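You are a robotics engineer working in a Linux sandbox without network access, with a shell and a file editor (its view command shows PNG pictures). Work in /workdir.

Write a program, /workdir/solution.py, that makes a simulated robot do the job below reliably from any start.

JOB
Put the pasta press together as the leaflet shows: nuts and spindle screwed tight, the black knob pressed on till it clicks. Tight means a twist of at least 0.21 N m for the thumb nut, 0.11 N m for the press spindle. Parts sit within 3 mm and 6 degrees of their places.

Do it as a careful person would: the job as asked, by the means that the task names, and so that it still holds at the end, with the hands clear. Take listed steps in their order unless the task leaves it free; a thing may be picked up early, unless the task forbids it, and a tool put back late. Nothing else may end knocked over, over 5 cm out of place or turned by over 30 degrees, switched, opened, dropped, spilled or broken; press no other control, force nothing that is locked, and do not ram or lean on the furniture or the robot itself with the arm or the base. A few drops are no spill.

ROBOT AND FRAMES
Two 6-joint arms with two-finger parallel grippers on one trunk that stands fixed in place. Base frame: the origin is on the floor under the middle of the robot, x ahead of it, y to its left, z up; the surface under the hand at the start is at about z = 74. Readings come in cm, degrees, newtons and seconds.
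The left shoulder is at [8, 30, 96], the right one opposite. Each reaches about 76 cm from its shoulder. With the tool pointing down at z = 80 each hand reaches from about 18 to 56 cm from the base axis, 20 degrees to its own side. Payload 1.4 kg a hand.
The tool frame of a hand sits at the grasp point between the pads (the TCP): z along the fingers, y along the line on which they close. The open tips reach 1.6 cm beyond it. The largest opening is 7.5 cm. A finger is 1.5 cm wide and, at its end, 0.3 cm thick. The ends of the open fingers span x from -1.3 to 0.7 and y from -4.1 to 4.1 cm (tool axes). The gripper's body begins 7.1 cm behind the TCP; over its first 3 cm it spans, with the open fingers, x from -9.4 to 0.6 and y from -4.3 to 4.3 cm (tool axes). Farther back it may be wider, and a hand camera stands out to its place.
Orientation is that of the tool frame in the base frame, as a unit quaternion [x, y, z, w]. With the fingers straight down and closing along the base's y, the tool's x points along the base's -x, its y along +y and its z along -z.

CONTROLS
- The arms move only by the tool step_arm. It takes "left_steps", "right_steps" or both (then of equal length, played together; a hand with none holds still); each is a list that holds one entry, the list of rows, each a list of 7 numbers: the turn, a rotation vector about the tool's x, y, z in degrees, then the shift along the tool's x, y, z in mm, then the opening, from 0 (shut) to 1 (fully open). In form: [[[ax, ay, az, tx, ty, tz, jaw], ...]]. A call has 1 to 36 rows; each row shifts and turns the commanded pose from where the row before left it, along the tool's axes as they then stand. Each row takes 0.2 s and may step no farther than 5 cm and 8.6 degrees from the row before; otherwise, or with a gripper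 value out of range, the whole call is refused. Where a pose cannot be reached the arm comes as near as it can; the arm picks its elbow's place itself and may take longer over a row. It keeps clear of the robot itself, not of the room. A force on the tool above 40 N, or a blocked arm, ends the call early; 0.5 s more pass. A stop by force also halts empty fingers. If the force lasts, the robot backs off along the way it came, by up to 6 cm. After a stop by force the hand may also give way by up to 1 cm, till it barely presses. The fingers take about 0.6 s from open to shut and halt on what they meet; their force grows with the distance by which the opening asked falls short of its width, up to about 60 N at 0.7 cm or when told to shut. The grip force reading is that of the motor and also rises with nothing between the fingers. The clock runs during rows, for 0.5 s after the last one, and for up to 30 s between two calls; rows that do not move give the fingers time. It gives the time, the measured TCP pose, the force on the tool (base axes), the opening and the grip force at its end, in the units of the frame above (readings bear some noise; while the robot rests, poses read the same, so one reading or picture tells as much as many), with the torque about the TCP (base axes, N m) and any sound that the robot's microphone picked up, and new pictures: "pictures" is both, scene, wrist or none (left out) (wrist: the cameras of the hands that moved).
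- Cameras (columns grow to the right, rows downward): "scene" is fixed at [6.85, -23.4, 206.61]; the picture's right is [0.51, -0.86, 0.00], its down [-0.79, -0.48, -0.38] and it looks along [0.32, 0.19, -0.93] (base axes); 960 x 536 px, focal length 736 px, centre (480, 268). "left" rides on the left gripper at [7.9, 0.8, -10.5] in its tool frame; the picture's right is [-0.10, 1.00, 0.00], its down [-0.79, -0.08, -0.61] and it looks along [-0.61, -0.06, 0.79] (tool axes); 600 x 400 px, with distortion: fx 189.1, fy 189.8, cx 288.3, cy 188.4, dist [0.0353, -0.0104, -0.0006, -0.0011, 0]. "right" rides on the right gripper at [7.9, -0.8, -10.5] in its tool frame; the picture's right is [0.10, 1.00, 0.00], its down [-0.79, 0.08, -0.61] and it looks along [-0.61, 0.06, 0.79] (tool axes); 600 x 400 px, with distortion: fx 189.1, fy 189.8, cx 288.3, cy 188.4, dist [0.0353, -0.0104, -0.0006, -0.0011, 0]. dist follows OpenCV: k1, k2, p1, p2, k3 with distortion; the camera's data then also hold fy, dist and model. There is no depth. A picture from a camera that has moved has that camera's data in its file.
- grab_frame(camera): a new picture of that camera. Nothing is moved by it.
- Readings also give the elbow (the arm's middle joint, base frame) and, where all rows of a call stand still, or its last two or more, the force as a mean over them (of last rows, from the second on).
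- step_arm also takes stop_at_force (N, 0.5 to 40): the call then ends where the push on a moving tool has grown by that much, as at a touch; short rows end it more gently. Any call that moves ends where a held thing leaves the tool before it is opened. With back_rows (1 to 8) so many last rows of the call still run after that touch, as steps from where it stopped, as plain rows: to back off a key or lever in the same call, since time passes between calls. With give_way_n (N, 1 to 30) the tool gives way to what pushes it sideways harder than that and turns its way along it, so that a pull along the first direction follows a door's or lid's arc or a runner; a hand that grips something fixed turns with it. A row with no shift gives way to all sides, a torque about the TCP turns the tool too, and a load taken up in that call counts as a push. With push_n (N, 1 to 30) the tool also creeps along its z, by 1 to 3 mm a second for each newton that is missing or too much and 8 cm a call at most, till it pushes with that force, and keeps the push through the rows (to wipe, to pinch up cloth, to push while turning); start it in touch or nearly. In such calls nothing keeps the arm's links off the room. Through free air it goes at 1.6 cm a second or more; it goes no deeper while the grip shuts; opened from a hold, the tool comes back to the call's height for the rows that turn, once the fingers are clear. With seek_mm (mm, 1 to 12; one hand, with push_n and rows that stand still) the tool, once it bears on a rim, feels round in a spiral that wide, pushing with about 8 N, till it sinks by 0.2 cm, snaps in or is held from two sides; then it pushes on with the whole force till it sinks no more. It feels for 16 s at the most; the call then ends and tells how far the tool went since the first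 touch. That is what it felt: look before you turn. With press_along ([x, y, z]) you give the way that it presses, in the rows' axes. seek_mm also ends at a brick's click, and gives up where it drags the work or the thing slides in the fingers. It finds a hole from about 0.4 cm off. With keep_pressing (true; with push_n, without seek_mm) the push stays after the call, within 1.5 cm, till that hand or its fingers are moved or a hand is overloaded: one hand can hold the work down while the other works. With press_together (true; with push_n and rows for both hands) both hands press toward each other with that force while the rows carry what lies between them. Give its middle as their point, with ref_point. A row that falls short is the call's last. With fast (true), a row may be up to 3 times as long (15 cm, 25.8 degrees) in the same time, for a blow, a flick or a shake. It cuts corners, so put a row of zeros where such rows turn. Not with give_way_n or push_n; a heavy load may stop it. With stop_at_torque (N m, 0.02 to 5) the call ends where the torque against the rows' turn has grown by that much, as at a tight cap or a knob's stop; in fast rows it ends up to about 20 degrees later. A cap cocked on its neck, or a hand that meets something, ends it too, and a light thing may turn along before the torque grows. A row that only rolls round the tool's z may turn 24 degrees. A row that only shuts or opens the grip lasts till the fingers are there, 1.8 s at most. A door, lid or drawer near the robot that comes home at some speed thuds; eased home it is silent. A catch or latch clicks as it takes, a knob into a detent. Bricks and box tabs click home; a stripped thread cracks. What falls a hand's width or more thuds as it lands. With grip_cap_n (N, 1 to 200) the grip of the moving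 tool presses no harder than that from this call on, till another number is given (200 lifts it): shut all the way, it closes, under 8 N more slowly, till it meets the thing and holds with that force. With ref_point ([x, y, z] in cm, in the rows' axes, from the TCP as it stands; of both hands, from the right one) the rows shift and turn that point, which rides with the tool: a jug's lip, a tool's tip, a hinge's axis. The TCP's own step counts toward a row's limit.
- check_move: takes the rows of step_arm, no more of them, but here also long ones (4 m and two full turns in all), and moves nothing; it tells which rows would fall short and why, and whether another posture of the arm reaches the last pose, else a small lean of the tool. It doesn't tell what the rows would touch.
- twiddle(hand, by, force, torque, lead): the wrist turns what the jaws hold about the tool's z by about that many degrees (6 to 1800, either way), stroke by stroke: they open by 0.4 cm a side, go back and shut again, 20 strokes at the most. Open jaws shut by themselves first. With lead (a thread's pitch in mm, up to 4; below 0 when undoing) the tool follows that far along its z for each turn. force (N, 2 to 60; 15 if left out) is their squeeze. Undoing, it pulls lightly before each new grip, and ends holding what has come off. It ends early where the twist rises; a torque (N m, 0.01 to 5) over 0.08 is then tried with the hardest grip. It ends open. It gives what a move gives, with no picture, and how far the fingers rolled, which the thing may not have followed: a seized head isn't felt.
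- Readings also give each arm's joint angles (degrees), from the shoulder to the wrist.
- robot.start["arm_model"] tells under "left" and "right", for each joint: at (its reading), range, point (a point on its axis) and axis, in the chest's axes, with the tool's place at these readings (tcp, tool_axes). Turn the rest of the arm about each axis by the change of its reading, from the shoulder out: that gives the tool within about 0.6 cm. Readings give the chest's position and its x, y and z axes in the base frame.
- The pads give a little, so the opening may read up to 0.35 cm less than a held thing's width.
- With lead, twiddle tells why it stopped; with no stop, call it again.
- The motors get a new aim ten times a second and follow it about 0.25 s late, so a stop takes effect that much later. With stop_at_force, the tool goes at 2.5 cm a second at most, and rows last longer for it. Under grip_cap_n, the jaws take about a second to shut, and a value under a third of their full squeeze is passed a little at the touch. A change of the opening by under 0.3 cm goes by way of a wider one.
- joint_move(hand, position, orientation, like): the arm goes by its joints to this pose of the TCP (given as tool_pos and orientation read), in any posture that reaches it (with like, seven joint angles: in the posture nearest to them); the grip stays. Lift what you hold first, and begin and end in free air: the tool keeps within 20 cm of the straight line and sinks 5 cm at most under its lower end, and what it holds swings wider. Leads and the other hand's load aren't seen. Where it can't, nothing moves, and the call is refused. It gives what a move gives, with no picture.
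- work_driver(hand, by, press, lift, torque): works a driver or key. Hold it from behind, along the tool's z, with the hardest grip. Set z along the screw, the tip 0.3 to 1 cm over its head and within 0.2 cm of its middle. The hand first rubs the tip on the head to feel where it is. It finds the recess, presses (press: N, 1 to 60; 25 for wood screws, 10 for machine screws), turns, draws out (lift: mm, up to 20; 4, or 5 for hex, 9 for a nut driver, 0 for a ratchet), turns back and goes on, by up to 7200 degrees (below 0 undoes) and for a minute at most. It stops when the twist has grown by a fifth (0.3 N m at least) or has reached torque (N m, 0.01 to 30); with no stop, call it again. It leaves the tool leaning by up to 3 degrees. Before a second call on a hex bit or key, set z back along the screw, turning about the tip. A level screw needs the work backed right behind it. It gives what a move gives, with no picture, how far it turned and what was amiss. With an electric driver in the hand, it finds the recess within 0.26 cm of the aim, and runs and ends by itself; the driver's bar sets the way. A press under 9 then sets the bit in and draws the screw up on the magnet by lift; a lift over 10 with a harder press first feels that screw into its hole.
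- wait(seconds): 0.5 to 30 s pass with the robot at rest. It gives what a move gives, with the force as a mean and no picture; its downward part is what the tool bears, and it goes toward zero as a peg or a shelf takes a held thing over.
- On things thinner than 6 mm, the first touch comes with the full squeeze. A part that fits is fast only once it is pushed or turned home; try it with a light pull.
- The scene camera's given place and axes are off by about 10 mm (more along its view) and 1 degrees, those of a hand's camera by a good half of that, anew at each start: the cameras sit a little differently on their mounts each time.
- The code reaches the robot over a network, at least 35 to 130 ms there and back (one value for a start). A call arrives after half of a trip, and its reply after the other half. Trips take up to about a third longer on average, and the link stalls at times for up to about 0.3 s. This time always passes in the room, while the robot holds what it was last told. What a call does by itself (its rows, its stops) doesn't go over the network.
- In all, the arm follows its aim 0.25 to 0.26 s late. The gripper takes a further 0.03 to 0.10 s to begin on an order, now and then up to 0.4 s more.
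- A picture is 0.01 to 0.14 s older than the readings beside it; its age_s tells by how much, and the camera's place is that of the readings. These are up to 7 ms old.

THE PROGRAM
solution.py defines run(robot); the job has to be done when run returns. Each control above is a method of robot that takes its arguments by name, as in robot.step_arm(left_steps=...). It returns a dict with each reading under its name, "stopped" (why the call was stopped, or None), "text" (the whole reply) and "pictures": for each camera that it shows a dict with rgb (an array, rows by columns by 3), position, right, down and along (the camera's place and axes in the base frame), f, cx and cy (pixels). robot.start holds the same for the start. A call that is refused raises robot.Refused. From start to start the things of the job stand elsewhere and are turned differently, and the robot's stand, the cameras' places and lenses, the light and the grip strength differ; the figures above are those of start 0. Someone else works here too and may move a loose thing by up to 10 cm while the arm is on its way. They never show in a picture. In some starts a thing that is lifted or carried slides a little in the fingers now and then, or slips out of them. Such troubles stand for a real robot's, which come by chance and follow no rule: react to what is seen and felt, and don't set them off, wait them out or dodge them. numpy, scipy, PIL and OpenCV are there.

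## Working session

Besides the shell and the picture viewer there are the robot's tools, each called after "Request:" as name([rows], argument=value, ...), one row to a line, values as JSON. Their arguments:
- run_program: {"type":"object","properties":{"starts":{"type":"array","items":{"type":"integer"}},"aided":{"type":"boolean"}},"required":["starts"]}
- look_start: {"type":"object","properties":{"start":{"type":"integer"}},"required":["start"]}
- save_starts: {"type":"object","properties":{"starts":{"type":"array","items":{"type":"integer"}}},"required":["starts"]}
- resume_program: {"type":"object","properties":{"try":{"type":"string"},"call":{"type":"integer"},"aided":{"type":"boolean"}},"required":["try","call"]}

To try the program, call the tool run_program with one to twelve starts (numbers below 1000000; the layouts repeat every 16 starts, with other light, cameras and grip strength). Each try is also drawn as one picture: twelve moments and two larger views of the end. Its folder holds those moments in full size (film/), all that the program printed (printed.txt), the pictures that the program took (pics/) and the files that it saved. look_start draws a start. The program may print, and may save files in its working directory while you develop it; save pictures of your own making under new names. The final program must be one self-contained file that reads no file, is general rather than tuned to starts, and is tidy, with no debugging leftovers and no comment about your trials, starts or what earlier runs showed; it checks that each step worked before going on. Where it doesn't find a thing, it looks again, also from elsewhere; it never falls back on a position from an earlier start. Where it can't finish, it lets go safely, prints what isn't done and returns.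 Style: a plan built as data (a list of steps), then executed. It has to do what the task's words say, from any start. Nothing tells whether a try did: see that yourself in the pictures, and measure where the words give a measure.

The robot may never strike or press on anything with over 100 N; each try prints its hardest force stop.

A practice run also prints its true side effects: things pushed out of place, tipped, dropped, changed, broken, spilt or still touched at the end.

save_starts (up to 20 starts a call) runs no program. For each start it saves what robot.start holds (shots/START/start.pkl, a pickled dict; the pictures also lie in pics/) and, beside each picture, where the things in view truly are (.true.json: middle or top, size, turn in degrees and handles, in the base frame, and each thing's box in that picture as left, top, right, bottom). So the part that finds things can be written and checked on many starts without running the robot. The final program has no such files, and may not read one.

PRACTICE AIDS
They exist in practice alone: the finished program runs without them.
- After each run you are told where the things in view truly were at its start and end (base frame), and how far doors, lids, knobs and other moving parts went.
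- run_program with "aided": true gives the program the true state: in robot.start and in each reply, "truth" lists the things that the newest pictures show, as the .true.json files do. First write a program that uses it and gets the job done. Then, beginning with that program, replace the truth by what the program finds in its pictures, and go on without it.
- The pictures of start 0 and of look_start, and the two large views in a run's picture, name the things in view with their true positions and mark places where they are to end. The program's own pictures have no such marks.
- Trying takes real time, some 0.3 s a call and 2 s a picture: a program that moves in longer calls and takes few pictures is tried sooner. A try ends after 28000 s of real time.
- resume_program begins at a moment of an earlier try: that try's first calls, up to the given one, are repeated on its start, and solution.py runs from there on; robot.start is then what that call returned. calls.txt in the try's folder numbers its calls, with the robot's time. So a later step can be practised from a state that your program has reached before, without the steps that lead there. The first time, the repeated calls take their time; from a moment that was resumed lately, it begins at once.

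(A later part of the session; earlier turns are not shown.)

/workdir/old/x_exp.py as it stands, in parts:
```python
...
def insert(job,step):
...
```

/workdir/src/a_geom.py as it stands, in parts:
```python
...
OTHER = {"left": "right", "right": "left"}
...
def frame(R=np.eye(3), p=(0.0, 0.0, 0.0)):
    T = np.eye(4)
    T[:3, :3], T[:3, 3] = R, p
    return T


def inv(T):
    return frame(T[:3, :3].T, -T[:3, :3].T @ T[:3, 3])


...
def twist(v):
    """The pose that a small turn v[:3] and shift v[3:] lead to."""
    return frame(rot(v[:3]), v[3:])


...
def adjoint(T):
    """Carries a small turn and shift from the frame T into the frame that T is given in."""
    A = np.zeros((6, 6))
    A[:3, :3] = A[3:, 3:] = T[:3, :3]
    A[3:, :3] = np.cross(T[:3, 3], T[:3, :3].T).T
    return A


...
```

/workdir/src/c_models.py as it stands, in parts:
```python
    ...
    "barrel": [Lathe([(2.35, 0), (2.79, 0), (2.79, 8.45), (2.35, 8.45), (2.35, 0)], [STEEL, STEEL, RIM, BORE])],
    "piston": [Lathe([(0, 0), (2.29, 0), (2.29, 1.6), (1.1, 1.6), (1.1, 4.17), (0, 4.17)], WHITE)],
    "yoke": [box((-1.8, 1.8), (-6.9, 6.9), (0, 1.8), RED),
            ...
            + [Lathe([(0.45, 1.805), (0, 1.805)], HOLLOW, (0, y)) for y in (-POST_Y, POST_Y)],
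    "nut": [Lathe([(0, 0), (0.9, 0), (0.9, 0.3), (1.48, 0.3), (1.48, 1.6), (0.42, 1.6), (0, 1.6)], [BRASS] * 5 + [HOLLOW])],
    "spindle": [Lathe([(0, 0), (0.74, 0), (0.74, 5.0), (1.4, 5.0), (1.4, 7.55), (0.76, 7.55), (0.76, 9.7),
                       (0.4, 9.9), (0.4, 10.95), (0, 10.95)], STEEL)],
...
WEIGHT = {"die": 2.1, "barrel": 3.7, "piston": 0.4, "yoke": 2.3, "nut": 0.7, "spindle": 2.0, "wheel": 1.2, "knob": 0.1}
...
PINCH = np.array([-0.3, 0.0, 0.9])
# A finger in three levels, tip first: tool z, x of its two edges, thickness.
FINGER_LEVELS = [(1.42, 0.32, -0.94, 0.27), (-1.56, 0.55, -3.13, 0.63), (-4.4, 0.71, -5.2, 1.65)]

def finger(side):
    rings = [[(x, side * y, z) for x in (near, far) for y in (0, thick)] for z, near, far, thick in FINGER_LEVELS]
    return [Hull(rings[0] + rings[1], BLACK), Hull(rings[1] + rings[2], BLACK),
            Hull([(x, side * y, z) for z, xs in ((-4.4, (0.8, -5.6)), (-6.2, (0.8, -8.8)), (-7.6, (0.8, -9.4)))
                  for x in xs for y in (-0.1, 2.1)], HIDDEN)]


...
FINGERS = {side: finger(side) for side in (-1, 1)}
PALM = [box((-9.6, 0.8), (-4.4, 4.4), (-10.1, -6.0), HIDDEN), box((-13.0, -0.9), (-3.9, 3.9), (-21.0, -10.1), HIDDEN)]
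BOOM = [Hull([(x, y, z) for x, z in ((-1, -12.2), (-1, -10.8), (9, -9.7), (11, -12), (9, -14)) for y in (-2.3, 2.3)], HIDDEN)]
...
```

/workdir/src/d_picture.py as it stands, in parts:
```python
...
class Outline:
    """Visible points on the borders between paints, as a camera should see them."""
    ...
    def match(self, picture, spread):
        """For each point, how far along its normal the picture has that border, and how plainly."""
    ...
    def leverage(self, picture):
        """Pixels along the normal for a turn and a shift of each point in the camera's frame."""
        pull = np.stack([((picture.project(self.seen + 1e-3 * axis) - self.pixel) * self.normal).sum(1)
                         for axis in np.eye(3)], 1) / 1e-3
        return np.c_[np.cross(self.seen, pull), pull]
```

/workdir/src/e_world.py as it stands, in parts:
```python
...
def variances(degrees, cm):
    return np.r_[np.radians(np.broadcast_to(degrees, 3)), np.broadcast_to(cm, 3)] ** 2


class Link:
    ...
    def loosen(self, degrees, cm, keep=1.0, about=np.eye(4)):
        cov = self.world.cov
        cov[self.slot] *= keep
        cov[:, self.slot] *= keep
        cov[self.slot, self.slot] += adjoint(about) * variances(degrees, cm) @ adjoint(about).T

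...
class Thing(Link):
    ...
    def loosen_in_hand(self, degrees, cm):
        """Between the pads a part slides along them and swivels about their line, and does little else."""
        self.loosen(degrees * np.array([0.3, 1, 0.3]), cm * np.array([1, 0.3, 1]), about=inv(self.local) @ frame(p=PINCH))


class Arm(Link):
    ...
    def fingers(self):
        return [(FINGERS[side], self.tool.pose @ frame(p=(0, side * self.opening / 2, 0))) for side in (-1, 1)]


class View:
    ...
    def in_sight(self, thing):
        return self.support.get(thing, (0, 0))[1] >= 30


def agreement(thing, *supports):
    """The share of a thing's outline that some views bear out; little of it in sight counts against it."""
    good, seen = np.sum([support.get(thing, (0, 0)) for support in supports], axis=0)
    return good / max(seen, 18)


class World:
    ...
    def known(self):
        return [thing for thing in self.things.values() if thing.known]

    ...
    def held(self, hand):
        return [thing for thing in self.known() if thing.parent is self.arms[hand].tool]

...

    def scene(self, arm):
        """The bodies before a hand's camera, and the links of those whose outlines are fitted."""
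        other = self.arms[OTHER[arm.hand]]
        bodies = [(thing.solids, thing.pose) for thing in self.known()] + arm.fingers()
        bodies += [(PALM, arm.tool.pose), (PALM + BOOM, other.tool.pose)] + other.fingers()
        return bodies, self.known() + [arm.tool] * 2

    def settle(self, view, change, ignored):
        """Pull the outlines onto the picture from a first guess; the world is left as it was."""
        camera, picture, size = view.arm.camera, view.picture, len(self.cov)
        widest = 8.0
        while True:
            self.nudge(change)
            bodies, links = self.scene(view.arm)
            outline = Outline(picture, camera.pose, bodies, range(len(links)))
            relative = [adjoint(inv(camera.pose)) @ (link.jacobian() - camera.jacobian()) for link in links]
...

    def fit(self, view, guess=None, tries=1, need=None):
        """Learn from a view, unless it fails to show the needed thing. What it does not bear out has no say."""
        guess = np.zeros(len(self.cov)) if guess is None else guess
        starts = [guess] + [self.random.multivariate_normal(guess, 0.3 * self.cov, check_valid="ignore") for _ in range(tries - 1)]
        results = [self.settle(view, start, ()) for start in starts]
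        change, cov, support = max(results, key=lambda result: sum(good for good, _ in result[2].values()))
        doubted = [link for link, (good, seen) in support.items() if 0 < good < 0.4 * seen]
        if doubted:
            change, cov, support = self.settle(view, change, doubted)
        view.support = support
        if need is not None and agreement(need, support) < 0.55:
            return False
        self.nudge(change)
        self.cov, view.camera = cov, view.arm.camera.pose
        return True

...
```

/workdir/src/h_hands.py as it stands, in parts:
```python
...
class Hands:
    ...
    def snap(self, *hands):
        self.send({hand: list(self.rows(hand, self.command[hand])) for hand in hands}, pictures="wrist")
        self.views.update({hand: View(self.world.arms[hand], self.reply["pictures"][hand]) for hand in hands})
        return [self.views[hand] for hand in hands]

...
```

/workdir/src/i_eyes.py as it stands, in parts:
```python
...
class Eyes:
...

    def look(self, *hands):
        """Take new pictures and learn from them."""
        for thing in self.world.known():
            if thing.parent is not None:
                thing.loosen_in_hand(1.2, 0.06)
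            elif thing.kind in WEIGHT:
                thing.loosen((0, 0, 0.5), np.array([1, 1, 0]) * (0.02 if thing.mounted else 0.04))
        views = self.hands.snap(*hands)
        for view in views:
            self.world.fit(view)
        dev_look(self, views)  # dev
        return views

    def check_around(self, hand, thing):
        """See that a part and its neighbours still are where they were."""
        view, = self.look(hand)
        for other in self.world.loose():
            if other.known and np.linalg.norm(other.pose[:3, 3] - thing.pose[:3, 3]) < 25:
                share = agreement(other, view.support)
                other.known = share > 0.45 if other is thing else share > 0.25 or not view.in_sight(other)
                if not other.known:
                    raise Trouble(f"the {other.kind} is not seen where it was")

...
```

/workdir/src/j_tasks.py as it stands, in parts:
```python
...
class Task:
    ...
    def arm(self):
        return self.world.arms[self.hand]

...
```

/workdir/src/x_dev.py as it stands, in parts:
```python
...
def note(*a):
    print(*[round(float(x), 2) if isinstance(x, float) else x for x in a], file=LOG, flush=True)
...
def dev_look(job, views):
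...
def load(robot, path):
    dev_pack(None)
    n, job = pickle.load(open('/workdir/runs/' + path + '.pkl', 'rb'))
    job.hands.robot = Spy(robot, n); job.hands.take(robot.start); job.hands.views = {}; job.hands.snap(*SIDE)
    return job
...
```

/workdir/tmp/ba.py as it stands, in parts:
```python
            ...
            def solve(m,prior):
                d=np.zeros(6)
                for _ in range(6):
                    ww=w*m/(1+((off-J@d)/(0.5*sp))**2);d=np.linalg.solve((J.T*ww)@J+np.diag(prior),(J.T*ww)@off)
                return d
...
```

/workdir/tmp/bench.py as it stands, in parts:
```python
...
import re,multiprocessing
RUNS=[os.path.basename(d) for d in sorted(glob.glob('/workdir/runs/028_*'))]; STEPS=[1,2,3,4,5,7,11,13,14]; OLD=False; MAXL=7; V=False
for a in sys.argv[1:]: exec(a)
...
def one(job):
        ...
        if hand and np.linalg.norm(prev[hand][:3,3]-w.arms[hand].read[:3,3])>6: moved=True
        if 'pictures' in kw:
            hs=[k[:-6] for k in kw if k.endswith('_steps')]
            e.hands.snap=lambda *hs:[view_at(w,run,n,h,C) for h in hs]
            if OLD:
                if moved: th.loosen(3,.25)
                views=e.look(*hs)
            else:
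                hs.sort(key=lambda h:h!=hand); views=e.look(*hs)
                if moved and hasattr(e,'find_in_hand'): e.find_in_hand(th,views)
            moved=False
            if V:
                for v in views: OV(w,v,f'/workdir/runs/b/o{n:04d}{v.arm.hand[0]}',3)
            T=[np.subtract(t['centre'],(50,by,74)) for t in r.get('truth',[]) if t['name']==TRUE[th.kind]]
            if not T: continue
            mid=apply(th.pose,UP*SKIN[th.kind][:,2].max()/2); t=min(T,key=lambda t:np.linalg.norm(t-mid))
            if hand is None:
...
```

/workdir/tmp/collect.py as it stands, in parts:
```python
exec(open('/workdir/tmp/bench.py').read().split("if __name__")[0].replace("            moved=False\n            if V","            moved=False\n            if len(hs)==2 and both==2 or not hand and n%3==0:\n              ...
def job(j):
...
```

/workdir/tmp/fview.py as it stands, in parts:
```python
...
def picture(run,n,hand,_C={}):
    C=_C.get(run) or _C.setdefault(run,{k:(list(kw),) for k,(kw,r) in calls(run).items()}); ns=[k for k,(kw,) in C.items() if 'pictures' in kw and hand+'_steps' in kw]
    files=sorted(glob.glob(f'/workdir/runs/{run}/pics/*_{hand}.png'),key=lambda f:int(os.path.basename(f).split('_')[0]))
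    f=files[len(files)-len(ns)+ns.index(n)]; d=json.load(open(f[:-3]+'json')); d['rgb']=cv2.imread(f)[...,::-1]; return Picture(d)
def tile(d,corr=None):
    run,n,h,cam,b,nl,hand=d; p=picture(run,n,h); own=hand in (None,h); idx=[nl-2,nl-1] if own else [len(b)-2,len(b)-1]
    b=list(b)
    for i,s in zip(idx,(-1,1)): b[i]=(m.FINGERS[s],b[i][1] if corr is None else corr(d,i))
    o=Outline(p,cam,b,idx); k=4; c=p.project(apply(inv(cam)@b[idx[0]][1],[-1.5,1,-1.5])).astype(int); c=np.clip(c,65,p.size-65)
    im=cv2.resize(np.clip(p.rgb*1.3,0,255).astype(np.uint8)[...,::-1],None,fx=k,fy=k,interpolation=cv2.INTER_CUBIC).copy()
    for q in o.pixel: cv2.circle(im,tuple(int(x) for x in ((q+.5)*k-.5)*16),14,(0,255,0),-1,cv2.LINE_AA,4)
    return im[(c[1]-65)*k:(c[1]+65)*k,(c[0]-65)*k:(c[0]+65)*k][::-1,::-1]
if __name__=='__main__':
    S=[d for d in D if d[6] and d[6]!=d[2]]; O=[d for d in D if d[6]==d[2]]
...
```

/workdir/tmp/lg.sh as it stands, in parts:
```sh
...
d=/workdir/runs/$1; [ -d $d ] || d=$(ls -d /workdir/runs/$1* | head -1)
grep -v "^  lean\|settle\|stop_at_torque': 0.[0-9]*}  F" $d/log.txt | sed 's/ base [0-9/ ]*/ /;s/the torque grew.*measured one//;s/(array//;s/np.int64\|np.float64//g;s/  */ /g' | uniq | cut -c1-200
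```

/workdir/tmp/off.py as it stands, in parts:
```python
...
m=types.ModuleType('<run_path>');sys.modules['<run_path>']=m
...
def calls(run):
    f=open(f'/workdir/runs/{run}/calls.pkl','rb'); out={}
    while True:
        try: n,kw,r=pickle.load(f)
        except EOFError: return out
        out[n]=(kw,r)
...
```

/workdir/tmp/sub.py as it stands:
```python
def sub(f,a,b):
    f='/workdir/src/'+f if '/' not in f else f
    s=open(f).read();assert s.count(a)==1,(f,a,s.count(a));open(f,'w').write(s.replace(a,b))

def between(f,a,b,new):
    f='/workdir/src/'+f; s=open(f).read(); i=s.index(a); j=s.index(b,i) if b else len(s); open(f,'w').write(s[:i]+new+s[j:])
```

View /workdir/tmp/a.png

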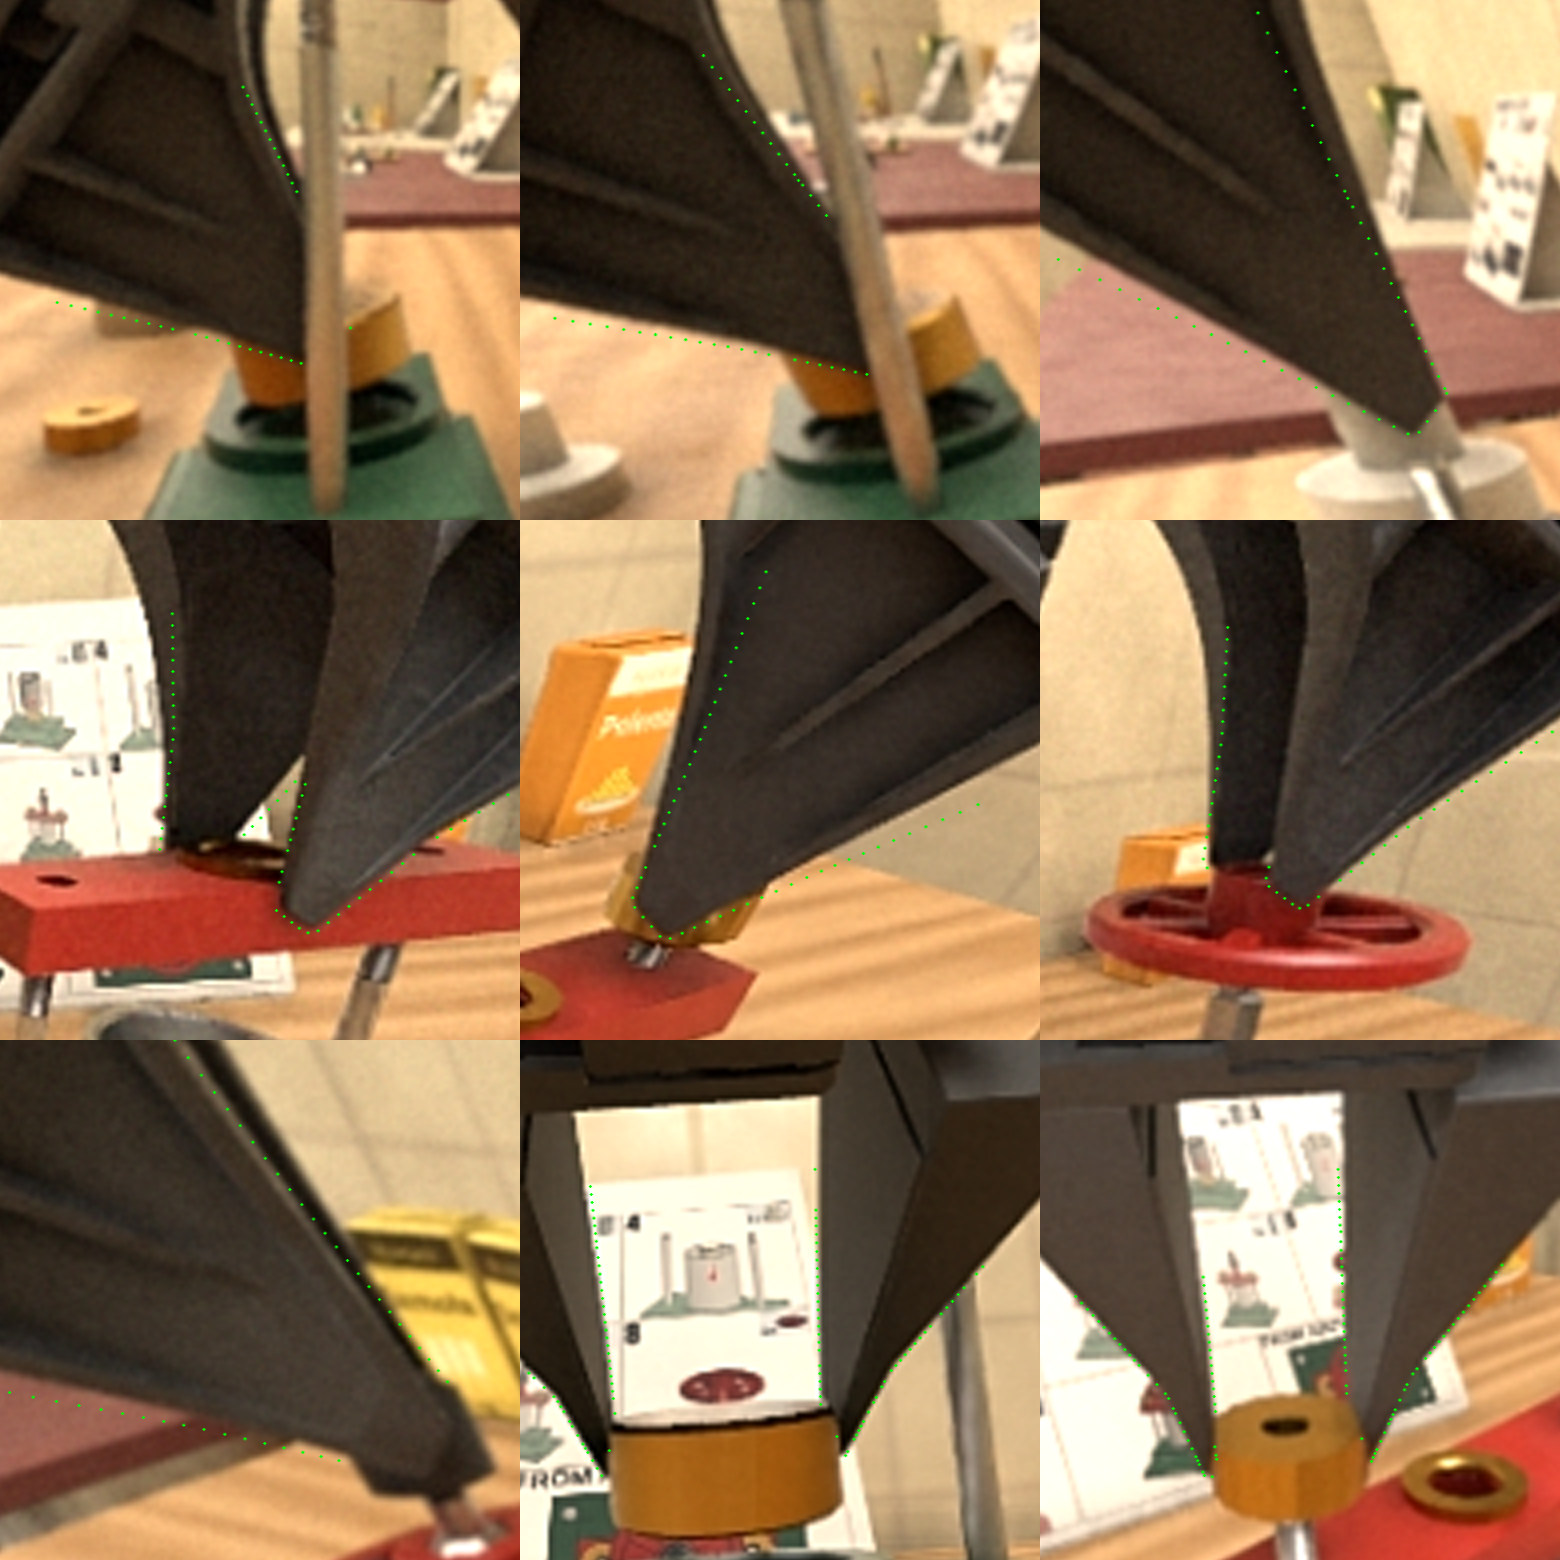

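```bash
cd /workdir && cat > tmp/ffit.py <<'E'
exec(open('/workdir/tmp/fview.py').read().split("if __name__")[0])
P=np.array([(1.42,.32,-.92,.27),(-1.32,.35,-3.38,.68),(-4.12,.38,-6.3,1.79)])
D=[d for d in D if not any(s is not None and len(s)==1 and getattr(s[0],'radius',0)<1.6 and np.linalg.norm(T[:2,3])<2 for s,T in d[4])]
keys=sorted({(d[0],d[6] or d[2]) for d in D}); X={k:np.zeros(6) for k in keys}
pics={}
def corr(d,i):
    run,n,h,cam,b,nl,hand=d; idx=[nl-2,nl-1] if hand in (None,h) else [len(b)-2,len(b)-1]
    tool=(b[idx[0]][1]+b[idx[1]][1])/2; return tool@twist(X[run,hand or h])@inv(tool)@b[i][1]
for it in range(4):
    m.FINGER_LEVELS=[tuple(r) for r in P]; m.FINGERS.update({s:finger(s) for s in (-1,1)})
    rows=[];rhs=[];tag=[]
    for d in D:
        run,n,h,cam,b,nl,hand=d; p=picture(run,n,h); own=hand in (None,h); idx=[nl-2,nl-1] if own else [len(b)-2,len(b)-1]; b=list(b)
        for i,s in zip(idx,(-1,1)): b[i]=(m.FINGERS[s],corr(d,i))
        o=Outline(p,cam,b,idx)
        if len(o.body)<5: continue
        off,q=o.match(p,np.full(len(o.body),1.2)); L=o.leverage(p); tool=(b[idx[0]][1]+b[idx[1]][1])/2; Lt=L@adjoint(inv(cam)@tool)
        for j in np.flatnonzero(q>.2):
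            x,y,z=o.local[j]; k=int(o.solid[j]); t=(z-P[k,0])/(P[k+1,0]-P[k,0]); mid=P[k]*(1-t)+P[k+1]*t; side=-1 if o.body[j]==idx[0] else 1
            u=(x-mid[2])/(mid[1]-mid[2]); v=abs(y)/mid[3]; g=Lt[j,3:]; r=np.zeros(12+6*len(keys))
            for kk,wt in ((k,1-t),(k+1,t)): r[4*kk:4*kk+4]=wt*np.array([g[2],g[0]*u,g[0]*(1-u),g[1]*v*side])
            c=12+6*keys.index((run,hand or h)); r[c:c+6]=Lt[j]; wgt=1/np.sqrt(1+(off[j]/.6)**2)
            rows.append(r*wgt); rhs.append(off[j]*wgt); tag.append(own)
    A=np.array(rows);y=np.array(rhs);tag=np.array(tag); prior=np.r_[np.full(12,1.),np.tile(1/variances(.5,.08),len(keys))]; x0=np.r_[np.zeros(12),np.concatenate([X[k] for k in keys])]
    s=np.linalg.solve(A.T@A+np.diag(prior),A.T@y-prior*x0); P=P+s[:12].reshape(3,4)
    for i,k in enumerate(keys): X[k]+=s[12+6*i:18+6*i]
    print(y[tag].std(),y[~tag].std(),P.round(2).tolist(),flush=True)
XX=np.array(list(X.values()))*[57,57,57,1,1,1]; print(XX.mean(0),XX.std(0))
S=[d for d in D if d[6] and d[6]!=d[2]]; O=[d for d in D if d[6]==d[2]]
ims=[tile(d,corr) for d in S[1::8][:7]+O[3::30][:2]]
cv2.imwrite('a.png',np.vstack([np.hstack(ims[i:i+3]) for i in (0,3,6)]))
E
export OMP_NUM_THREADS=1; python tmp/ffit.py
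```

```text
0.31929275128896684 0.358776443737584 [[1.34, 0.32, -0.85, 0.26], [-1.43, 0.34, -3.33, 0.73], [-4.19, 0.34, -6.26, 1.85]]
0.27773465026810956 0.368695990130868 [[1.32, 0.32, -0.84, 0.27], [-1.45, 0.33, -3.29, 0.75], [-4.25, 0.32, -6.28, 1.9]]
0.2735007516453467 0.3696040025171085 [[1.31, 0.32, -0.84, 0.27], [-1.46, 0.32, -3.25, 0.76], [-4.27, 0.31, -6.3, 1.92]]
0.2712853517818035 0.36757301821840505 [[1.31, 0.32, -0.85, 0.26], [-1.45, 0.31, -3.19, 0.76], [-4.29, 0.31, -6.33, 1.93]]
[-0.08  0.04 -0.02  0.    0.   -0.  ] [0.38 0.25 0.25 0.02 0.01 0.06]
```

```bash
cd /workdir && python - <<'E'
import sys; sys.path.insert(0,'tmp')
from sub import sub, between
sub('c_models.py','[(1.42, 0.32, -0.94, 0.27), (-1.56, 0.55, -3.13, 0.63), (-4.4, 0.71, -5.2, 1.65)]','[(1.32, 0.32, -0.85, 0.27), (-1.45, 0.32, -3.25, 0.76), (-4.27, 0.32, -6.3, 1.92)]')
sub('c_models.py','((-4.4, (0.8, -5.6)), (-6.2, (0.8, -8.8))','((-4.27, (0.5, -6.5)), (-6.2, (0.8, -9.2))')
sub('c_models.py','for y in (-0.1, 2.1)]','for y in (-0.1, 2.3)]')
sub('c_models.py','[(0, 0), (2.29, 0), (2.29, 1.6), (1.1, 1.6), (1.1, 4.17), (0, 4.17)]','[(0, 0), (2.28, 0), (2.28, 1.5), (1.1, 1.5), (1.1, 4.17), (0, 4.17)]')
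sub('c_models.py','(0.9, 0.3), (1.48, 0.3)','(0.9, 0.34), (1.48, 0.34)')
sub('c_models.py','[(0, 0), (0.74, 0), (0.74, 5.0)','[(0, 0), (0.62, 0), (0.77, 0.15), (0.77, 5.0)')
between('e_world.py','    def scene(self','    def settle','''    def scene(self, arm):
        """The bodies before a hand's camera, and the links of those whose outlines are fitted."""
        other = self.arms[OTHER[arm.hand]]
        bodies = [(thing.solids, thing.pose) for thing in self.known()] + arm.fingers() + other.fingers()
        bodies += [(PALM, arm.tool.pose), (PALM + BOOM, other.tool.pose)]
        return bodies, self.known() + [arm.tool] * 2 + [other.tool] * 2 * len(self.held(other.hand))

''')
sub('e_world.py','def fit(self, view, guess=None, tries=1, need=None):','def fit(self, view, guess=None, tries=1, need=None, least=0.55):')
sub('e_world.py','agreement(need, support) < 0.55','agreement(need, support) < least')
between('i_eyes.py','    def look(self','    def check_around','''    def look(self, *hands, tries=1):
        """Take new pictures and learn from them."""
        for thing in self.world.known():
            if thing.parent is not None:
                thing.loosen_in_hand(1.2, 0.06)
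            elif thing.kind in WEIGHT:
                thing.loosen((0, 0, 0.5), np.array([1, 1, 0]) * (0.02 if thing.mounted else 0.04))
        views = self.hands.snap(*hands)
        for view in views:
            self.world.fit(view, tries=tries)
            if any(find_slid(self.world, view, thing) for thing in self.world.held(view.arm.hand)):
                tries = 5
        dev_look(self, views)  # dev
        return views

''')
open('src/f_find.py','a').write('''

def find_slid(world, view, thing):
    """Whether a hand's own view fits its load much better elsewhere between the pads. If so, that is taken."""
    share, cov = agreement(thing, view.support), world.cov.copy()
    if share > 0.8 or not view.in_sight(thing):
        return False
    thing.loosen_in_hand(6.0, 0.4)
    if world.fit(view, tries=3, need=thing, least=max(share + 0.18, 0.5)):
        note("  SLID", round(float(share), 2), round(float(agreement(thing, view.support)), 2))  # dev
        return True
    world.cov = cov
    return False
''')
s=open('tmp/bench.py').read()
s=s.replace("                hs.sort(key=lambda h:h!=hand); views","                if moved and INJ:\n                    rg=np.random.default_rng(n+INJ); a=rg.uniform(-1.2,1.2); d=rg.uniform(.2,.7); th.local=frame(p=PINCH)@twist(np.r_[0,np.radians(rg.uniform(-8,8)),0,-d*np.sin(a),0,-d*np.cos(a)])@frame(p=-PINCH)@th.local; notes.append((round(a,1),round(d,2)))\n                hs.sort(key=lambda h:h!=hand); views").replace("OLD=False;","OLD=False; INJ=0;")
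open('tmp/bench.py','w').write(s)
E
python build.py src/x_dev.py src/x_run.py
export OMP_NUM_THREADS=1; python tmp/bench.py MAXL=4 2>&1 | tee tmp/bench_2.txt | cut -c5-150
```

```text
32 die       xy  4  7  7  9           z 20 slide [ 0 -2  4] agr 0.86 | 0.74 0.81 9s (37, '  SLID', 0.69, 0.88)
33 die       xy  6  6 10 10           z  4 slide [ 7  1 -9] agr 0.76 | 0.93 0.77 7s
34 die       xy  7  6  9  6           z  3 slide [  5   2 -10] agr 0.83 | 0.94 0.76 3s
36 die       xy  6  5  5  4           z  6 slide [-2  1  3] agr 0.86 | 0.80 0.65 6s
38 die       xy  7  5  4  3           z  5 slide [ 14   0 -40] agr 0.82 | 0.94 0.70 5s (23, '  SLID', 0.61, 0.82)
39 die       xy  5  3  1  3           z  7 slide [ 4  5 -9] agr 0.67 | 0.70 0.59 5s
40 die       xy 11  4 11  2           z  9 slide [ 11  -3 -30] agr 0.80 | 0.89 0.68 4s (23, '  SLID', 0.47, 0.8)
41 die       xy  5  7  4  2           z  6 slide [ 7 -2 -9] agr 0.59 | 0.81 0.79 6s
42 die       xy  6  3  5  7           z  8 slide [ 10  -1 -20] agr 0.92 | 0.90 0.61 4s
43 die       xy  1 10  7  3           z  7 slide [  9   3 -12] agr 0.59 | 0.87 0.77 8s (27, '  SLID', 0.43, 0.9)
45 die       xy  9  8  6  7           z  7 slide [ 3 -1  0] agr 0.51 | 0.65 0.59 14s
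46 die       xy  6  5  3  7           z  6 slide [  9   1 -18] agr 0.88 | 0.87 0.80 6s
32 barrel    xy  6  4  4  5           z  4 slide [-1  1  4] agr 0.86 | 0.80 0.91 5s
33 barrel    xy  5  5  6  3           z  3 slide [-3  0 12] agr 0.81 | 0.85 0.90 4s
40 barrel    xy  9 12 10  5           z 10 slide [-4 -1  8] agr 0.85 | 0.84 0.90 7s
42 barrel    xy  4  6  4  7           z  4 slide [-3  0  8] agr 0.89 | 0.83 0.86 6s
43 barrel    xy  4  5  5  6           z  5 slide [-1  0  4] agr 0.90 | 0.83 0.90 4s
46 barrel    xy  1  6  4  3           z  4 slide [-1  1  4] agr 0.81 | 0.81 0.88 4s
32 piston    xy  3  3  3  8           z 14 slide [  8   0 -11] agr 0.98 | 0.90 0.72 4s
33 piston    xy  5  5  7  2           z 13 slide [ 6 -1 -8] agr 0.98 | 0.92 0.68 4s
40 piston    xy  4  5  6  3           z  6 slide [  6   0 -10] agr 0.97 | 0.87 0.77 4s
42 piston    xy  5  6  2  5           z 14 slide [  9   1 -15] agr 0.99 | 0.72 0.85 5s
43 piston    xy 10  6  2  2           z  8 slide [ 12   2 -25] agr 0.93 | 0.97 0.52 3s
46 piston    xy  3  5  4  5           z 11 slide [  7  -1 -11] agr 0.99 | 0.54 0.65 8s
32 yoke      xy  9  5  4  4           z  7 slide [-1 -1 -2] agr 0.84 | 0.62 0.73 9s
33 yoke      xy  6  3  1  2           z  4 slide [-1 -1  0] agr 0.71 | 0.68 0.86 11s
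42 yoke      xy  1  9  2  3           z  2 slide [20  9 30] agr 0.47 | 0.71 0.72 16s (138, '  SLID', 0.46, 0.77)
43 yoke      xy  7  6  7  6           z  7 slide [ 0 -1 -2] agr 0.69 | 0.65 0.79 13s
46 yoke      xy 11  6  3  4           z  6 slide [0 1 0] agr 0.87 | 0.84 0.83 4s
32 left nut  xy  7  3  1  2           z 10 slide [-5 -1  5] agr 0.90 | 0.84 0.73 5s
33 left nut  xy  3  6  4  3           z  9 slide [ 2  2 -1] agr 0.99 | 0.97 0.52 4s
40 left nut  xy  1 15  3  1           z  6 slide [ 1  1 -1] agr 0.79 | 0.94 0.24 8s
42 left nut  xy  2  6  9  4           z 11 slide [  6   1 -14] agr 0.69 | 0.86 0.76 8s
43 left nut  xy  5  6  6  4           z  6 slide [-3 -1  6] agr 0.95 | 0.96 0.93 5s
46 left nut  xy  6  3  6  3           z  9 slide [  6  -1 -10] agr 0.98 | 0.95 0.69 3s
32 right nut xy  1  3  4  1           z  7 slide [ 0 -1  1] agr 1.00 | 0.97 0.70 5s
33 right nut xy  8  5  5  2           z  7 slide [ 4 -1 -6] agr 0.99 | 0.98 0.78 5s
42 right nut xy 10  5  6  3           z  5 slide [ 1  0 -7] agr 0.66 | 0.70 0.84 19s
43 right nut xy  6  2  6  2           z  4 slide [-2 -1  6] agr 0.85 | 0.93 0.67 5s
46 right nut xy  4  8  2  1           z  3 slide [0 0 1] agr 0.96 | 0.98 0.92 6s
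32 spindle   xy  6  6  9  4           z  7 slide [-2  0  1] agr 0.87 | 0.93 0.74 3s
33 spindle   xy  5  4  5  6           z  6 slide [ 0  0 -3] agr 0.91 | 0.89 0.75 3s
40 spindle   xy  1  6 11  8           z  5 slide [-6  0  7] agr 0.84 | 0.87 0.83 3s
42 spindle   xy  5  5  1  0           z  9 slide [-3  1  2] agr 0.84 | 0.87 0.70 9s
43 spindle   xy  7  3  7  5           z  6 slide [-3  1  7] agr 0.85 | 0.91 0.80 5s
46 spindle   xy  2  6  5  1           z  6 slide [  5  -1 -10] agr 0.96 | 0.90 0.71 3s
32 wheel     xy  4  9  4  5           z  7 slide [ 1  1 -2] agr 0.90 | 0.90 0.91 4s
33 wheel     xy  5  5  9  1           z  8 slide [0 0 1] agr 0.92 | 0.83 0.84 5s
40 wheel     xy  3  5  2  5           z  5 slide [ 1  1 -2] agr 0.87 | 0.88 0.89 5s
42 wheel     xy  8  6 10  8           z 12 slide [ 4  0 -4] agr 0.84 | 0.79 0.85 10s
43 wheel     xy  2  2  2  3           z  4 slide [ 2  0 -5] agr 0.91 | 0.89 0.88 4s
46 wheel     xy  3  2  2  8           z  6 slide [ 1  1 -2] agr 0.95 | 0.91 0.80 3s
32 knob      xy  2  1  7  6           z  4 slide [0 0 0] agr 1.00 | 0.97 1.00 6s
33 knob      xy  2  3  7              z  8 slide [-6 -2 10] agr 0.89 | 0.99 0.94 5s
40 knob      xy  2  3  1  5           z  1 slide [  7   1 -21] agr 0.85 | 0.89 0.93 7s
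42 knob      xy  4  4  3  7           z  4 slide [ 6 -1 -9] agr 0.97 | 0.97 0.92 5s
43 knob      xy  5  8  1  5           z  5 slide [ 6  0 -8] agr 0.97 | 0.90 0.90 3s
46 knob      xy  5  0  4  4           z  4 slide [ 3 -1 -1] agr 1.00 | 0.89 0.87 4s
0.055175203976974424 >0.2: 0.0 >0.3: 0.0
```

```bash
cd /workdir && export OMP_NUM_THREADS=1; python tmp/bench.py MAXL=3 INJ=1 2>&1 | tee tmp/bench_3.txt | cut -c5-170 | sed 's/slide \[[^]]*\]//; s/  */ /g'
```

```text
32 die xy 2 7 7 z 9 agr 0.86 | 0.76 0.84 10s (0.8, 0.64) (27, ' SLID', 0.09, 0.69)
33 die xy 5 5 9 z 3 agr 0.76 | 0.92 0.75 9s (0.8, 0.64) (27, ' SLID', 0.07, 0.92)
34 die xy 6 5 9 z 4 agr 0.83 | 0.89 0.74 7s (0.8, 0.64) (27, ' SLID', 0.03, 0.86)
36 die xy 6 2 5 z 6 agr 0.86 | 0.88 0.77 5s (-0.8, 0.2)
38 die xy 7 5 5 z 5 agr 0.82 | 0.94 0.69 11s (23, ' SLID', 0.61, 0.82) (0.8, 0.64) (27, ' SLID', 0.08, 0.94)
39 die xy 5 2 3 z 7 agr 0.67 | 0.70 0.58 12s (0.8, 0.64) (27, ' SLID', 0.08, 0.62)
40 die xy 10 3 11 z 8 agr 0.80 | 0.87 0.66 10s (23, ' SLID', 0.47, 0.8) (0.8, 0.64) (27, ' SLID', 0.16, 0.88)
41 die xy 5 6 4 z 7 agr 0.59 | 0.65 0.89 11s (0.8, 0.64) (27, ' SLID', 0.1, 0.7)
42 die xy 5 1 5 z 8 agr 0.92 | 0.92 0.64 9s (0.8, 0.64) (27, ' SLID', 0.12, 0.94)
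43 die xy 1 10 7 z 6 agr 0.59 | 0.88 0.81 9s (0.8, 0.64) (27, ' SLID', 0.13, 0.93)
45 die xy 8 8 5 z 20 agr 0.51 | 0.67 0.48 13s (1.1, 0.35)
46 die xy 4 5 3 z 6 agr 0.88 | 0.84 0.80 11s (0.8, 0.64) (27, ' SLID', 0.12, 0.88)
32 barrel xy 6 4 4 z 4 agr 0.86 | 0.81 0.91 7s (-0.0, 0.62) (67, ' SLID', 0.44, 0.79)
33 barrel xy 5 5 6 z 3 agr 0.81 | 0.84 0.91 3s (-0.2, 0.26)
40 barrel xy 7 12 9 z 10 agr 0.85 | 0.83 0.91 5s (-0.4, 0.22)
42 barrel xy 3 5 4 z 5 agr 0.89 | 0.83 0.85 5s (-0.3, 0.56)
43 barrel xy 4 5 5 z 5 agr 0.90 | 0.83 0.90 6s (-0.2, 0.31) (80, ' SLID', 0.43, 0.79)
46 barrel xy 1 6 4 z 4 agr 0.81 | 0.81 0.88 7s (-0.7, 0.55) (87, ' SLID', 0.48, 0.81)
32 piston xy 5 3 3 z 14 agr 0.98 | 0.94 0.73 3s (-0.4, 0.31)
33 piston xy 9 4 5 z 17 agr 0.98 | 0.92 0.67 4s (0.0, 0.48)
40 piston xy 8 5 6 z 13 agr 0.97 | 0.45 0.71 4s (0.9, 0.28)
42 piston xy 6 15 1 z 68 agr 0.99 | 0.59 0.38 6s (0.3, 0.7) (108, ' SLID', 0.17, 0.74)
43 piston xy 6 7 3 z 12 agr 0.93 | 0.98 0.56 3s (0.5, 0.27)
46 piston xy 4 6 4 z 15 agr 0.99 | 0.55 0.68 6s (0.4, 0.23)
32 yoke xy 12 4 6 z 29 agr 0.84 | 0.61 0.40 6s (1.1, 0.46)
33 yoke xy 7 3 1 z 5 agr 0.71 | 0.68 0.86 9s (1.1, 0.46) (132, ' SLID', 0.5, 0.68)
42 yoke xy 0 9 2 z 2 agr 0.47 | 0.71 0.73 14s (-0.2, 0.49) (138, ' SLID', 0.23, 0.75)
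43 yoke xy 6 6 7 z 6 agr 0.69 | 0.64 0.80 10s (-1.0, 0.33)
46 yoke xy 17 7 3 z 4 agr 0.87 | 0.84 0.83 4s (1.1, 0.59)
32 left nut xy 10 3 3 z 6 agr 0.90 | 0.86 0.74 3s (-0.1, 0.49)
33 left nut xy 14 5 4 z 10 agr 0.99 | 0.98 0.49 4s (-0.6, 0.22)
40 left nut xy 6 19 4 z 11 agr 0.79 | 0.94 0.16 8s (1.0, 0.22)
42 left nut xy 2 8 9 z 10 agr 0.69 | 0.70 0.71 10s (1.0, 0.27) (177, ' SLID', 0.54, 0.83)
43 left nut xy 5 6 6 z 6 agr 0.95 | 0.95 0.97 7s (0.7, 0.49) (180, ' SLID', 0.09, 0.92)
46 left nut xy 6 3 6 z 6 agr 0.98 | 0.95 0.67 6s (0.4, 0.5) (191, ' SLID', 0.05, 0.98)
32 right nut xy 1 3 4 z 5 agr 1.00 | 0.94 0.68 5s (0.2, 0.44) (341, ' SLID', 0.62, 0.94)
33 right nut xy 7 6 5 z 6 agr 0.99 | 0.98 0.81 5s (-0.4, 0.37) (330, ' SLID', 0.8, 0.99)
42 right nut xy 12 6 6 z 4 agr 0.66 | 0.72 0.86 10s (1.1, 0.65) (362, ' SLID', 0.1, 0.75)
43 right nut xy 8 3 6 z 2 agr 0.85 | 0.88 0.69 3s (0.7, 0.24)
46 right nut xy 4 8 2 z 4 agr 0.96 | 0.98 0.89 6s (-0.5, 0.34) (356, ' SLID', 0.75, 0.98)
32 spindle xy 6 6 9 z 5 agr 0.87 | 0.93 0.74 4s (0.4, 0.59) (566, ' SLID', 0.69, 0.95)
33 spindle xy 4 4 5 z 5 agr 0.91 | 0.89 0.75 2s (0.8, 0.2)
40 spindle xy 2 7 12 z 5 agr 0.84 | 0.88 0.84 4s (-1.1, 0.64) (772, ' SLID', 0.59, 0.87)
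42 spindle xy 6 8 4 z 30 agr 0.84 | 0.88 0.55 5s (0.4, 0.33)
43 spindle xy 18 1 8 z 11 agr 0.85 | 0.87 0.67 2s (-0.6, 0.28)
46 spindle xy 6 8 6 z 4 agr 0.96 | 0.85 0.78 2s (-0.6, 0.43)
32 wheel xy 2 9 4 z 2 agr 0.90 | 0.88 0.91 2s (0.3, 0.4)
33 wheel xy 5 5 9 z 5 agr 0.92 | 0.83 0.85 4s (-0.1, 0.31)
40 wheel xy 6 5 1 z 2 agr 0.87 | 0.87 0.86 3s (-0.3, 0.57)
42 wheel xy 9 5 9 z 11 agr 0.84 | 0.79 0.83 5s (-0.4, 0.39)
43 wheel xy 5 2 2 z 4 agr 0.91 | 0.88 0.87 2s (-0.7, 0.41)
46 wheel xy 4 2 3 z 5 agr 0.95 | 0.87 0.77 3s (-0.1, 0.64)
32 knob xy 4 0 7 z 27 agr 1.00 | 0.50 0.78 3s (0.5, 0.46)
33 knob xy 2 3 7 z 8 agr 0.89 | 0.99 0.94 6s (1.1, 0.34) (839, ' SLID', 0.18, 1.0)
40 knob xy 3 2 2 z 0 agr 0.85 | 0.94 0.93 7s (0.8, 0.61) (1028, ' SLID', 0.12, 0.98)
42 knob xy 2 4 3 z 4 agr 0.97 | 0.96 0.94 3s (-1.2, 0.39)
43 knob xy 5 7 1 z 5 agr 0.97 | 0.90 0.95 7s (0.7, 0.53) (819, ' SLID', 0.06, 0.92)
46 knob xy 6 0 4 z 4 agr 1.00 | 0.91 0.88 6s (-0.2, 0.57) (825, ' SLID', 0.69, 0.95)
0.06324608183653022 >0.2: 0.0 >0.3: 0.0
```

```bash
cd /workdir && grep -l "left the tool" runs/*/log.txt; python - <<'E'
import pickle,glob,numpy as np
for run in ('027_start13','028_start40'):
    f=open(f'/workdir/runs/{run}/calls.pkl','rb'); C=[]
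    while True:
        try: C.append(pickle.load(f))
        except EOFError: break
    for i,(n,kw,r) in enumerate(C):
        if 'left the tool' in r['text']:
            h='left' if 'left_steps' in kw else 'right'
            for n,kw,r in C[i-6:i+1]: print(run,n,[(k[0],len(v[0])) for k,v in kw.items() if k.endswith('steps')],r['time_s'],r[h+'_tool_pos'],r[h+'_opening'],r[h+'_grip_force'],r['stopped'])
            print()
E
cat runs/028_start40/*.txt | grep -v "^ " | tail -5 | cut -c1-300; ls runs/028_start40 | grep -v "^o0\|^o1"
```

```text
runs/027_start13/log.txt
runs/028_start33/log.txt
runs/028_start40/log.txt
runs/028_start42/log.txt
027_start13 99 [('l', 1)] 248.3 [38.44, 11.56, 78.19] 4.23 0.1 None
027_start13 100 [('l', 17)] 252.7 [38.41, 11.46, 78.3] 4.23 0.0 None
027_start13 101 [('l', 2)] 254.0 [38.38, 11.47, 78.26] 2.06 60.3 None
027_start13 102 [('l', 6)] 255.8 [38.38, 11.64, 81.29] 2.06 60.5 None
027_start13 103 [('l', 1)] 256.7 [38.39, 11.63, 81.29] 2.06 60.2 None
027_start13 104 [('r', 7)] 260.0 [38.41, 11.63, 81.32] 2.06 60.2 None
027_start13 105 [('l', 10)] 262.9 [46.12, -0.11, 94.76] 0.0 42.5 stopped in row 10 (left hand): the held thing left the tool; the commanded pose is now the measured one

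028_start40 145 [('r', 1)] 369.1 [37.4, -26.81, 76.16] 5.59 0.1 None
028_start40 146 [('r', 18)] 373.6 [37.57, -26.71, 76.25] 5.59 0.1 None
028_start40 147 [('r', 2)] 375.3 [37.49, -26.66, 76.16] 3.56 49.8 None
028_start40 148 [('r', 6)] 377.1 [37.51, -26.72, 79.24] 3.56 50.0 None
028_start40 149 [('r', 1)] 377.9 [37.51, -26.72, 79.24] 3.56 49.9 None
028_start40 150 [('l', 7)] 381.4 [37.54, -26.73, 79.26] 3.56 49.6 None
028_start40 151 [('r', 13)] 383.8 [43.44, -15.57, 90.94] 0.0 38.6 stopped in row 8 (right hand): the held thing left the tool; the commanded pose is now the measured one

028_start40 522 [('r', 17)] 1326.5 [48.32, -23.62, 76.32] 4.97 0.1 None
028_start40 523 [('r', 1)] 1327.3 [48.3, -23.63, 76.28] 4.97 0.1 None
028_start40 524 [('r', 2)] 1329.0 [48.29, -23.62, 76.26] 2.7 49.6 None
028_start40 525 [('r', 6)] 1330.8 [48.23, -23.71, 79.07] 2.7 50.0 None
028_start40 526 [('r', 1)] 1331.6 [48.23, -23.71, 79.07] 2.7 49.6 None
028_start40 527 [('l', 9)] 1335.2 [48.27, -23.7, 79.1] 2.7 49.7 None
028_start40 528 [('r', 11)] 1338.2 [47.05, -11.82, 98.85] 0.0 38.0 stopped in row 11 (right hand): the held thing left the tool; the commanded pose is now the measured one

Trouble in the step 'set the left nut on its post': the left nut sticks on its way down.
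Trouble in the step 'set the left nut on its post': the left nut sticks on its way down.
Trouble in the step 'set the left nut on its post': the left nut sticks on its way down.
Trouble in the step 'set the right nut on its post': the nut slipped out of the fingers.
done
calls.pkl
calls.txt
film
film.png
log.txt
pics
printed.txt
s1.pkl
s10.pkl
s11.pkl
s12.pkl
s13.pkl
s14.pkl
s15.pkl
s16.pkl
s2.pkl
s3.pkl
s4.pkl
s5.pkl
s6.pkl
s7.pkl
s8.pkl
s9.pkl
solution.py
```

```bash
cd /workdir && export OMP_NUM_THREADS=1; sed -i 's/                hs.sort(key=lambda h:h!=hand); views=e.look(\*hs)/                if LOOSE and len(hs)==2 and both: th.loosen_in_hand(3,.25)\n                hs.sort(key=lambda h:h!=hand); views=e.look(*hs,tries=4 if LOOSE and both else 1)/; s/OLD=False;/OLD=False; LOOSE=0;/' tmp/bench.py; python tmp/bench.py MAXL=3 LOOSE=1 'STEPS=[3,5,7,11,14]' 2>&1 | cut -c5-170 | sed 's/slide \[[^]]*\]//; s/  */ /g'
```

```text
32 piston xy 3 3 3 z 13 agr 0.98 | 0.89 0.72 7s
33 piston xy 5 4 6 z 6 agr 0.98 | 0.93 0.69 6s
40 piston xy 4 5 5 z 6 agr 0.97 | 0.85 0.80 8s
42 piston xy 5 6 2 z 13 agr 0.99 | 0.72 0.85 9s
43 piston xy 10 7 2 z 9 agr 0.93 | 0.95 0.49 6s
46 piston xy 3 6 4 z 11 agr 0.99 | 0.53 0.64 10s
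32 left nut xy 7 4 3 z 6 agr 0.90 | 0.87 0.73 6s
33 left nut xy 3 7 4 z 8 agr 0.99 | 0.98 0.52 7s
40 left nut xy 1 23 5 z 6 agr 0.79 | 0.95 0.21 8s
42 left nut xy 2 7 9 z 10 agr 0.69 | 0.87 0.75 9s
43 left nut xy 5 6 7 z 6 agr 0.95 | 0.96 0.93 8s
46 left nut xy 6 3 6 z 7 agr 0.98 | 0.95 0.70 6s
32 right nut xy 1 3 4 z 6 agr 1.00 | 0.97 0.70 7s
33 right nut xy 8 6 4 z 7 agr 0.99 | 0.98 0.78 6s
42 right nut xy 10 5 7 z 5 agr 0.66 | 0.70 0.86 13s
43 right nut xy 6 2 5 z 2 agr 0.85 | 0.94 0.67 6s
46 right nut xy 4 8 2 z 3 agr 0.96 | 0.98 0.95 6s
32 spindle xy 6 6 8 z 6 agr 0.87 | 0.93 0.74 4s
33 spindle xy 5 5 5 z 6 agr 0.91 | 0.90 0.77 4s
40 spindle xy 1 6 12 z 5 agr 0.84 | 0.88 0.83 4s
42 spindle xy 5 5 0 z 10 agr 0.84 | 0.87 0.69 5s
43 spindle xy 7 3 7 z 6 agr 0.85 | 0.89 0.80 5s
46 spindle xy 2 6 6 z 5 agr 0.96 | 0.88 0.75 5s
32 knob xy 2 1 6 z 1 agr 1.00 | 0.97 1.00 8s
33 knob xy 2 3 6 z 8 agr 0.89 | 0.99 0.94 8s
40 knob xy 2 3 1 z 1 agr 0.85 | 0.88 0.94 7s
42 knob xy 4 4 3 z 4 agr 0.97 | 0.97 0.92 9s
43 knob xy 5 8 1 z 5 agr 0.97 | 0.92 0.89 5s
46 knob xy 5 1 4 z 4 agr 1.00 | 0.89 0.90 7s
0.057560838121634796 >0.2: 0.011494252873563218 >0.3: 0.0
```

```bash
cd /workdir && for s in 33 42; do grep -B6 -A5 "left the tool" runs/028_start$s/log.txt | sed 's/  */ /g' | cut -c1-220; echo; done; grep -A8 "left the tool" runs/027_start13/log.txt runs/028_start40/log.txt | grep -E "find|thud" | cut -c1-200
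```

```text
 #525 look nut [ 0.06 5.24 15.98] [0. 0.] 15/17 32/63 base 154/178 190/238 true [ 0. 5.2 16. ] 0 142.0
SAVED s10 call 527 t 1136.9
== 10 try the right nut again
 sweep 84.88 -35.12
 #532 look nut [ 0.02 -5.23 16.02] [0. 0.] 29/38 41/44 base 159/195 148/172 true [ 0. -5.2 16. ] 0 -48.0
 #534 look nut [ 0.03 -5.23 16.02] [0. 0.] 28/36 33/45 base 158/192 161/180 true [ 0. -5.2 16. ] 0 -48.0
 #541 {'stop_at_torque': 0.7} stopped in row 2 (right hand): the held thing left the tool; the commanded pose is now the measured one F [-0.6, -1.0, -0.6] M [-0.02, -0.02, -0.03] op 0.0
 stroke 15.98 0.07 [-0.08 0.44 0.21 0.3 -0.03 0.03 0.03 0.06 0.04 0.02 0.01 0.08 0.04 0.02 0.03 0.1 0.04 0.13 0.13 0.17 0.17 0.04 0.26 0.24 0.28 0.18]
 #566 look nut [ 0.03 -5.21 15.98] [0. 0.] 21/30 36/58 base 148/188 167/201 true [ 0. -5.2 16. ] 0 -39.0
 stroke 15.97 0.07 [0.13 0.02 0.2 0.39 0.33 0.44 0.41]
 #579 look nut [ 0.03 -5.2 15.98] [0. 0.] 24/31 41/59 base 148/185 163/196 true [ 0. -5.2 16. ] 0 -53.0
SAVED s11 call 581 t 1204.9

== 10 try the right nut again
 sweep 84.19 -35.81
 #531 look nut [ 0.01 -5.22 16.05] [0. 0.] 31/35 46/48 base 176/208 158/179 true [ 0. -5.2 16. ] 0 -13.0
 #533 look nut [ 0.01 -5.21 16.05] [0. 0.] 34/36 41/54 base 175/207 166/191 true [ 0. -5.2 16. ] 0 -13.0
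 #536 {'stop_at_torque': 0.7} stopped in row 2 (right hand): the torque grew by the amount asked; the commanded pose is now the measured one F [-1.0, 0.1, -2.8] M [0.1, 0.22, -0.07] op 2.88
 #537 {'stop_at_torque': 0.7} stopped in row 9 (right hand): the torque grew by the amount asked; the commanded pose is now the measured one F [0.2, -0.1, 0.5] M [0.12, 0.11, 0.03] op 2.7
 #539 {'stop_at_torque': 0.7} stopped in row 2 (right hand): the held thing left the tool; the commanded pose is now the measured one F [-1.1, 0.5, -0.6] M [0.0, 0.01, 0.0] op 0.0
 stroke 16.01 0.08 [-0.08 0.03 0.27 -0.03 0.04 0.05 0.04 0.09 0.04 0.09 0.08 0.08 0.07 0.09 0.06 0.1 0.09 0.13 0.11 0.17]
 #559 look nut [ 0.03 -5.21 16.01] [0. 0.] 27/30 24/60 base 168/206 180/199 true [ 0. -5.2 16. ] 0 -13.0
 stroke 16.01 0.08 [0.62 0.48]
 #567 look nut [ 0.02 -5.2 16.02] [0. 0.] 29/33 32/59 base 167/206 177/196 true [ 0. -5.2 16. ] 0 -14.0
SAVED s11 call 569 t 1285.2

runs/028_start40/log.txt-  find yoke True [-11.8  -18.92   0.  ] (0.56, [0.2, 0.15], (np.int64(103), np.int64(109)))
runs/028_start40/log.txt:  #528 {} heard: thud|stopped in row 11 (right hand): the held thing left the tool; the commanded pose is now the measured one F [2.7, 0.4, 1.0] M [-0.01, -0.02, 0.02] op 0.0
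runs/028_start40/log.txt-  find nut True [ -0.58 -12.9   -0.  ] (0.76, [], (np.int64(37), np.int64(38)))
```

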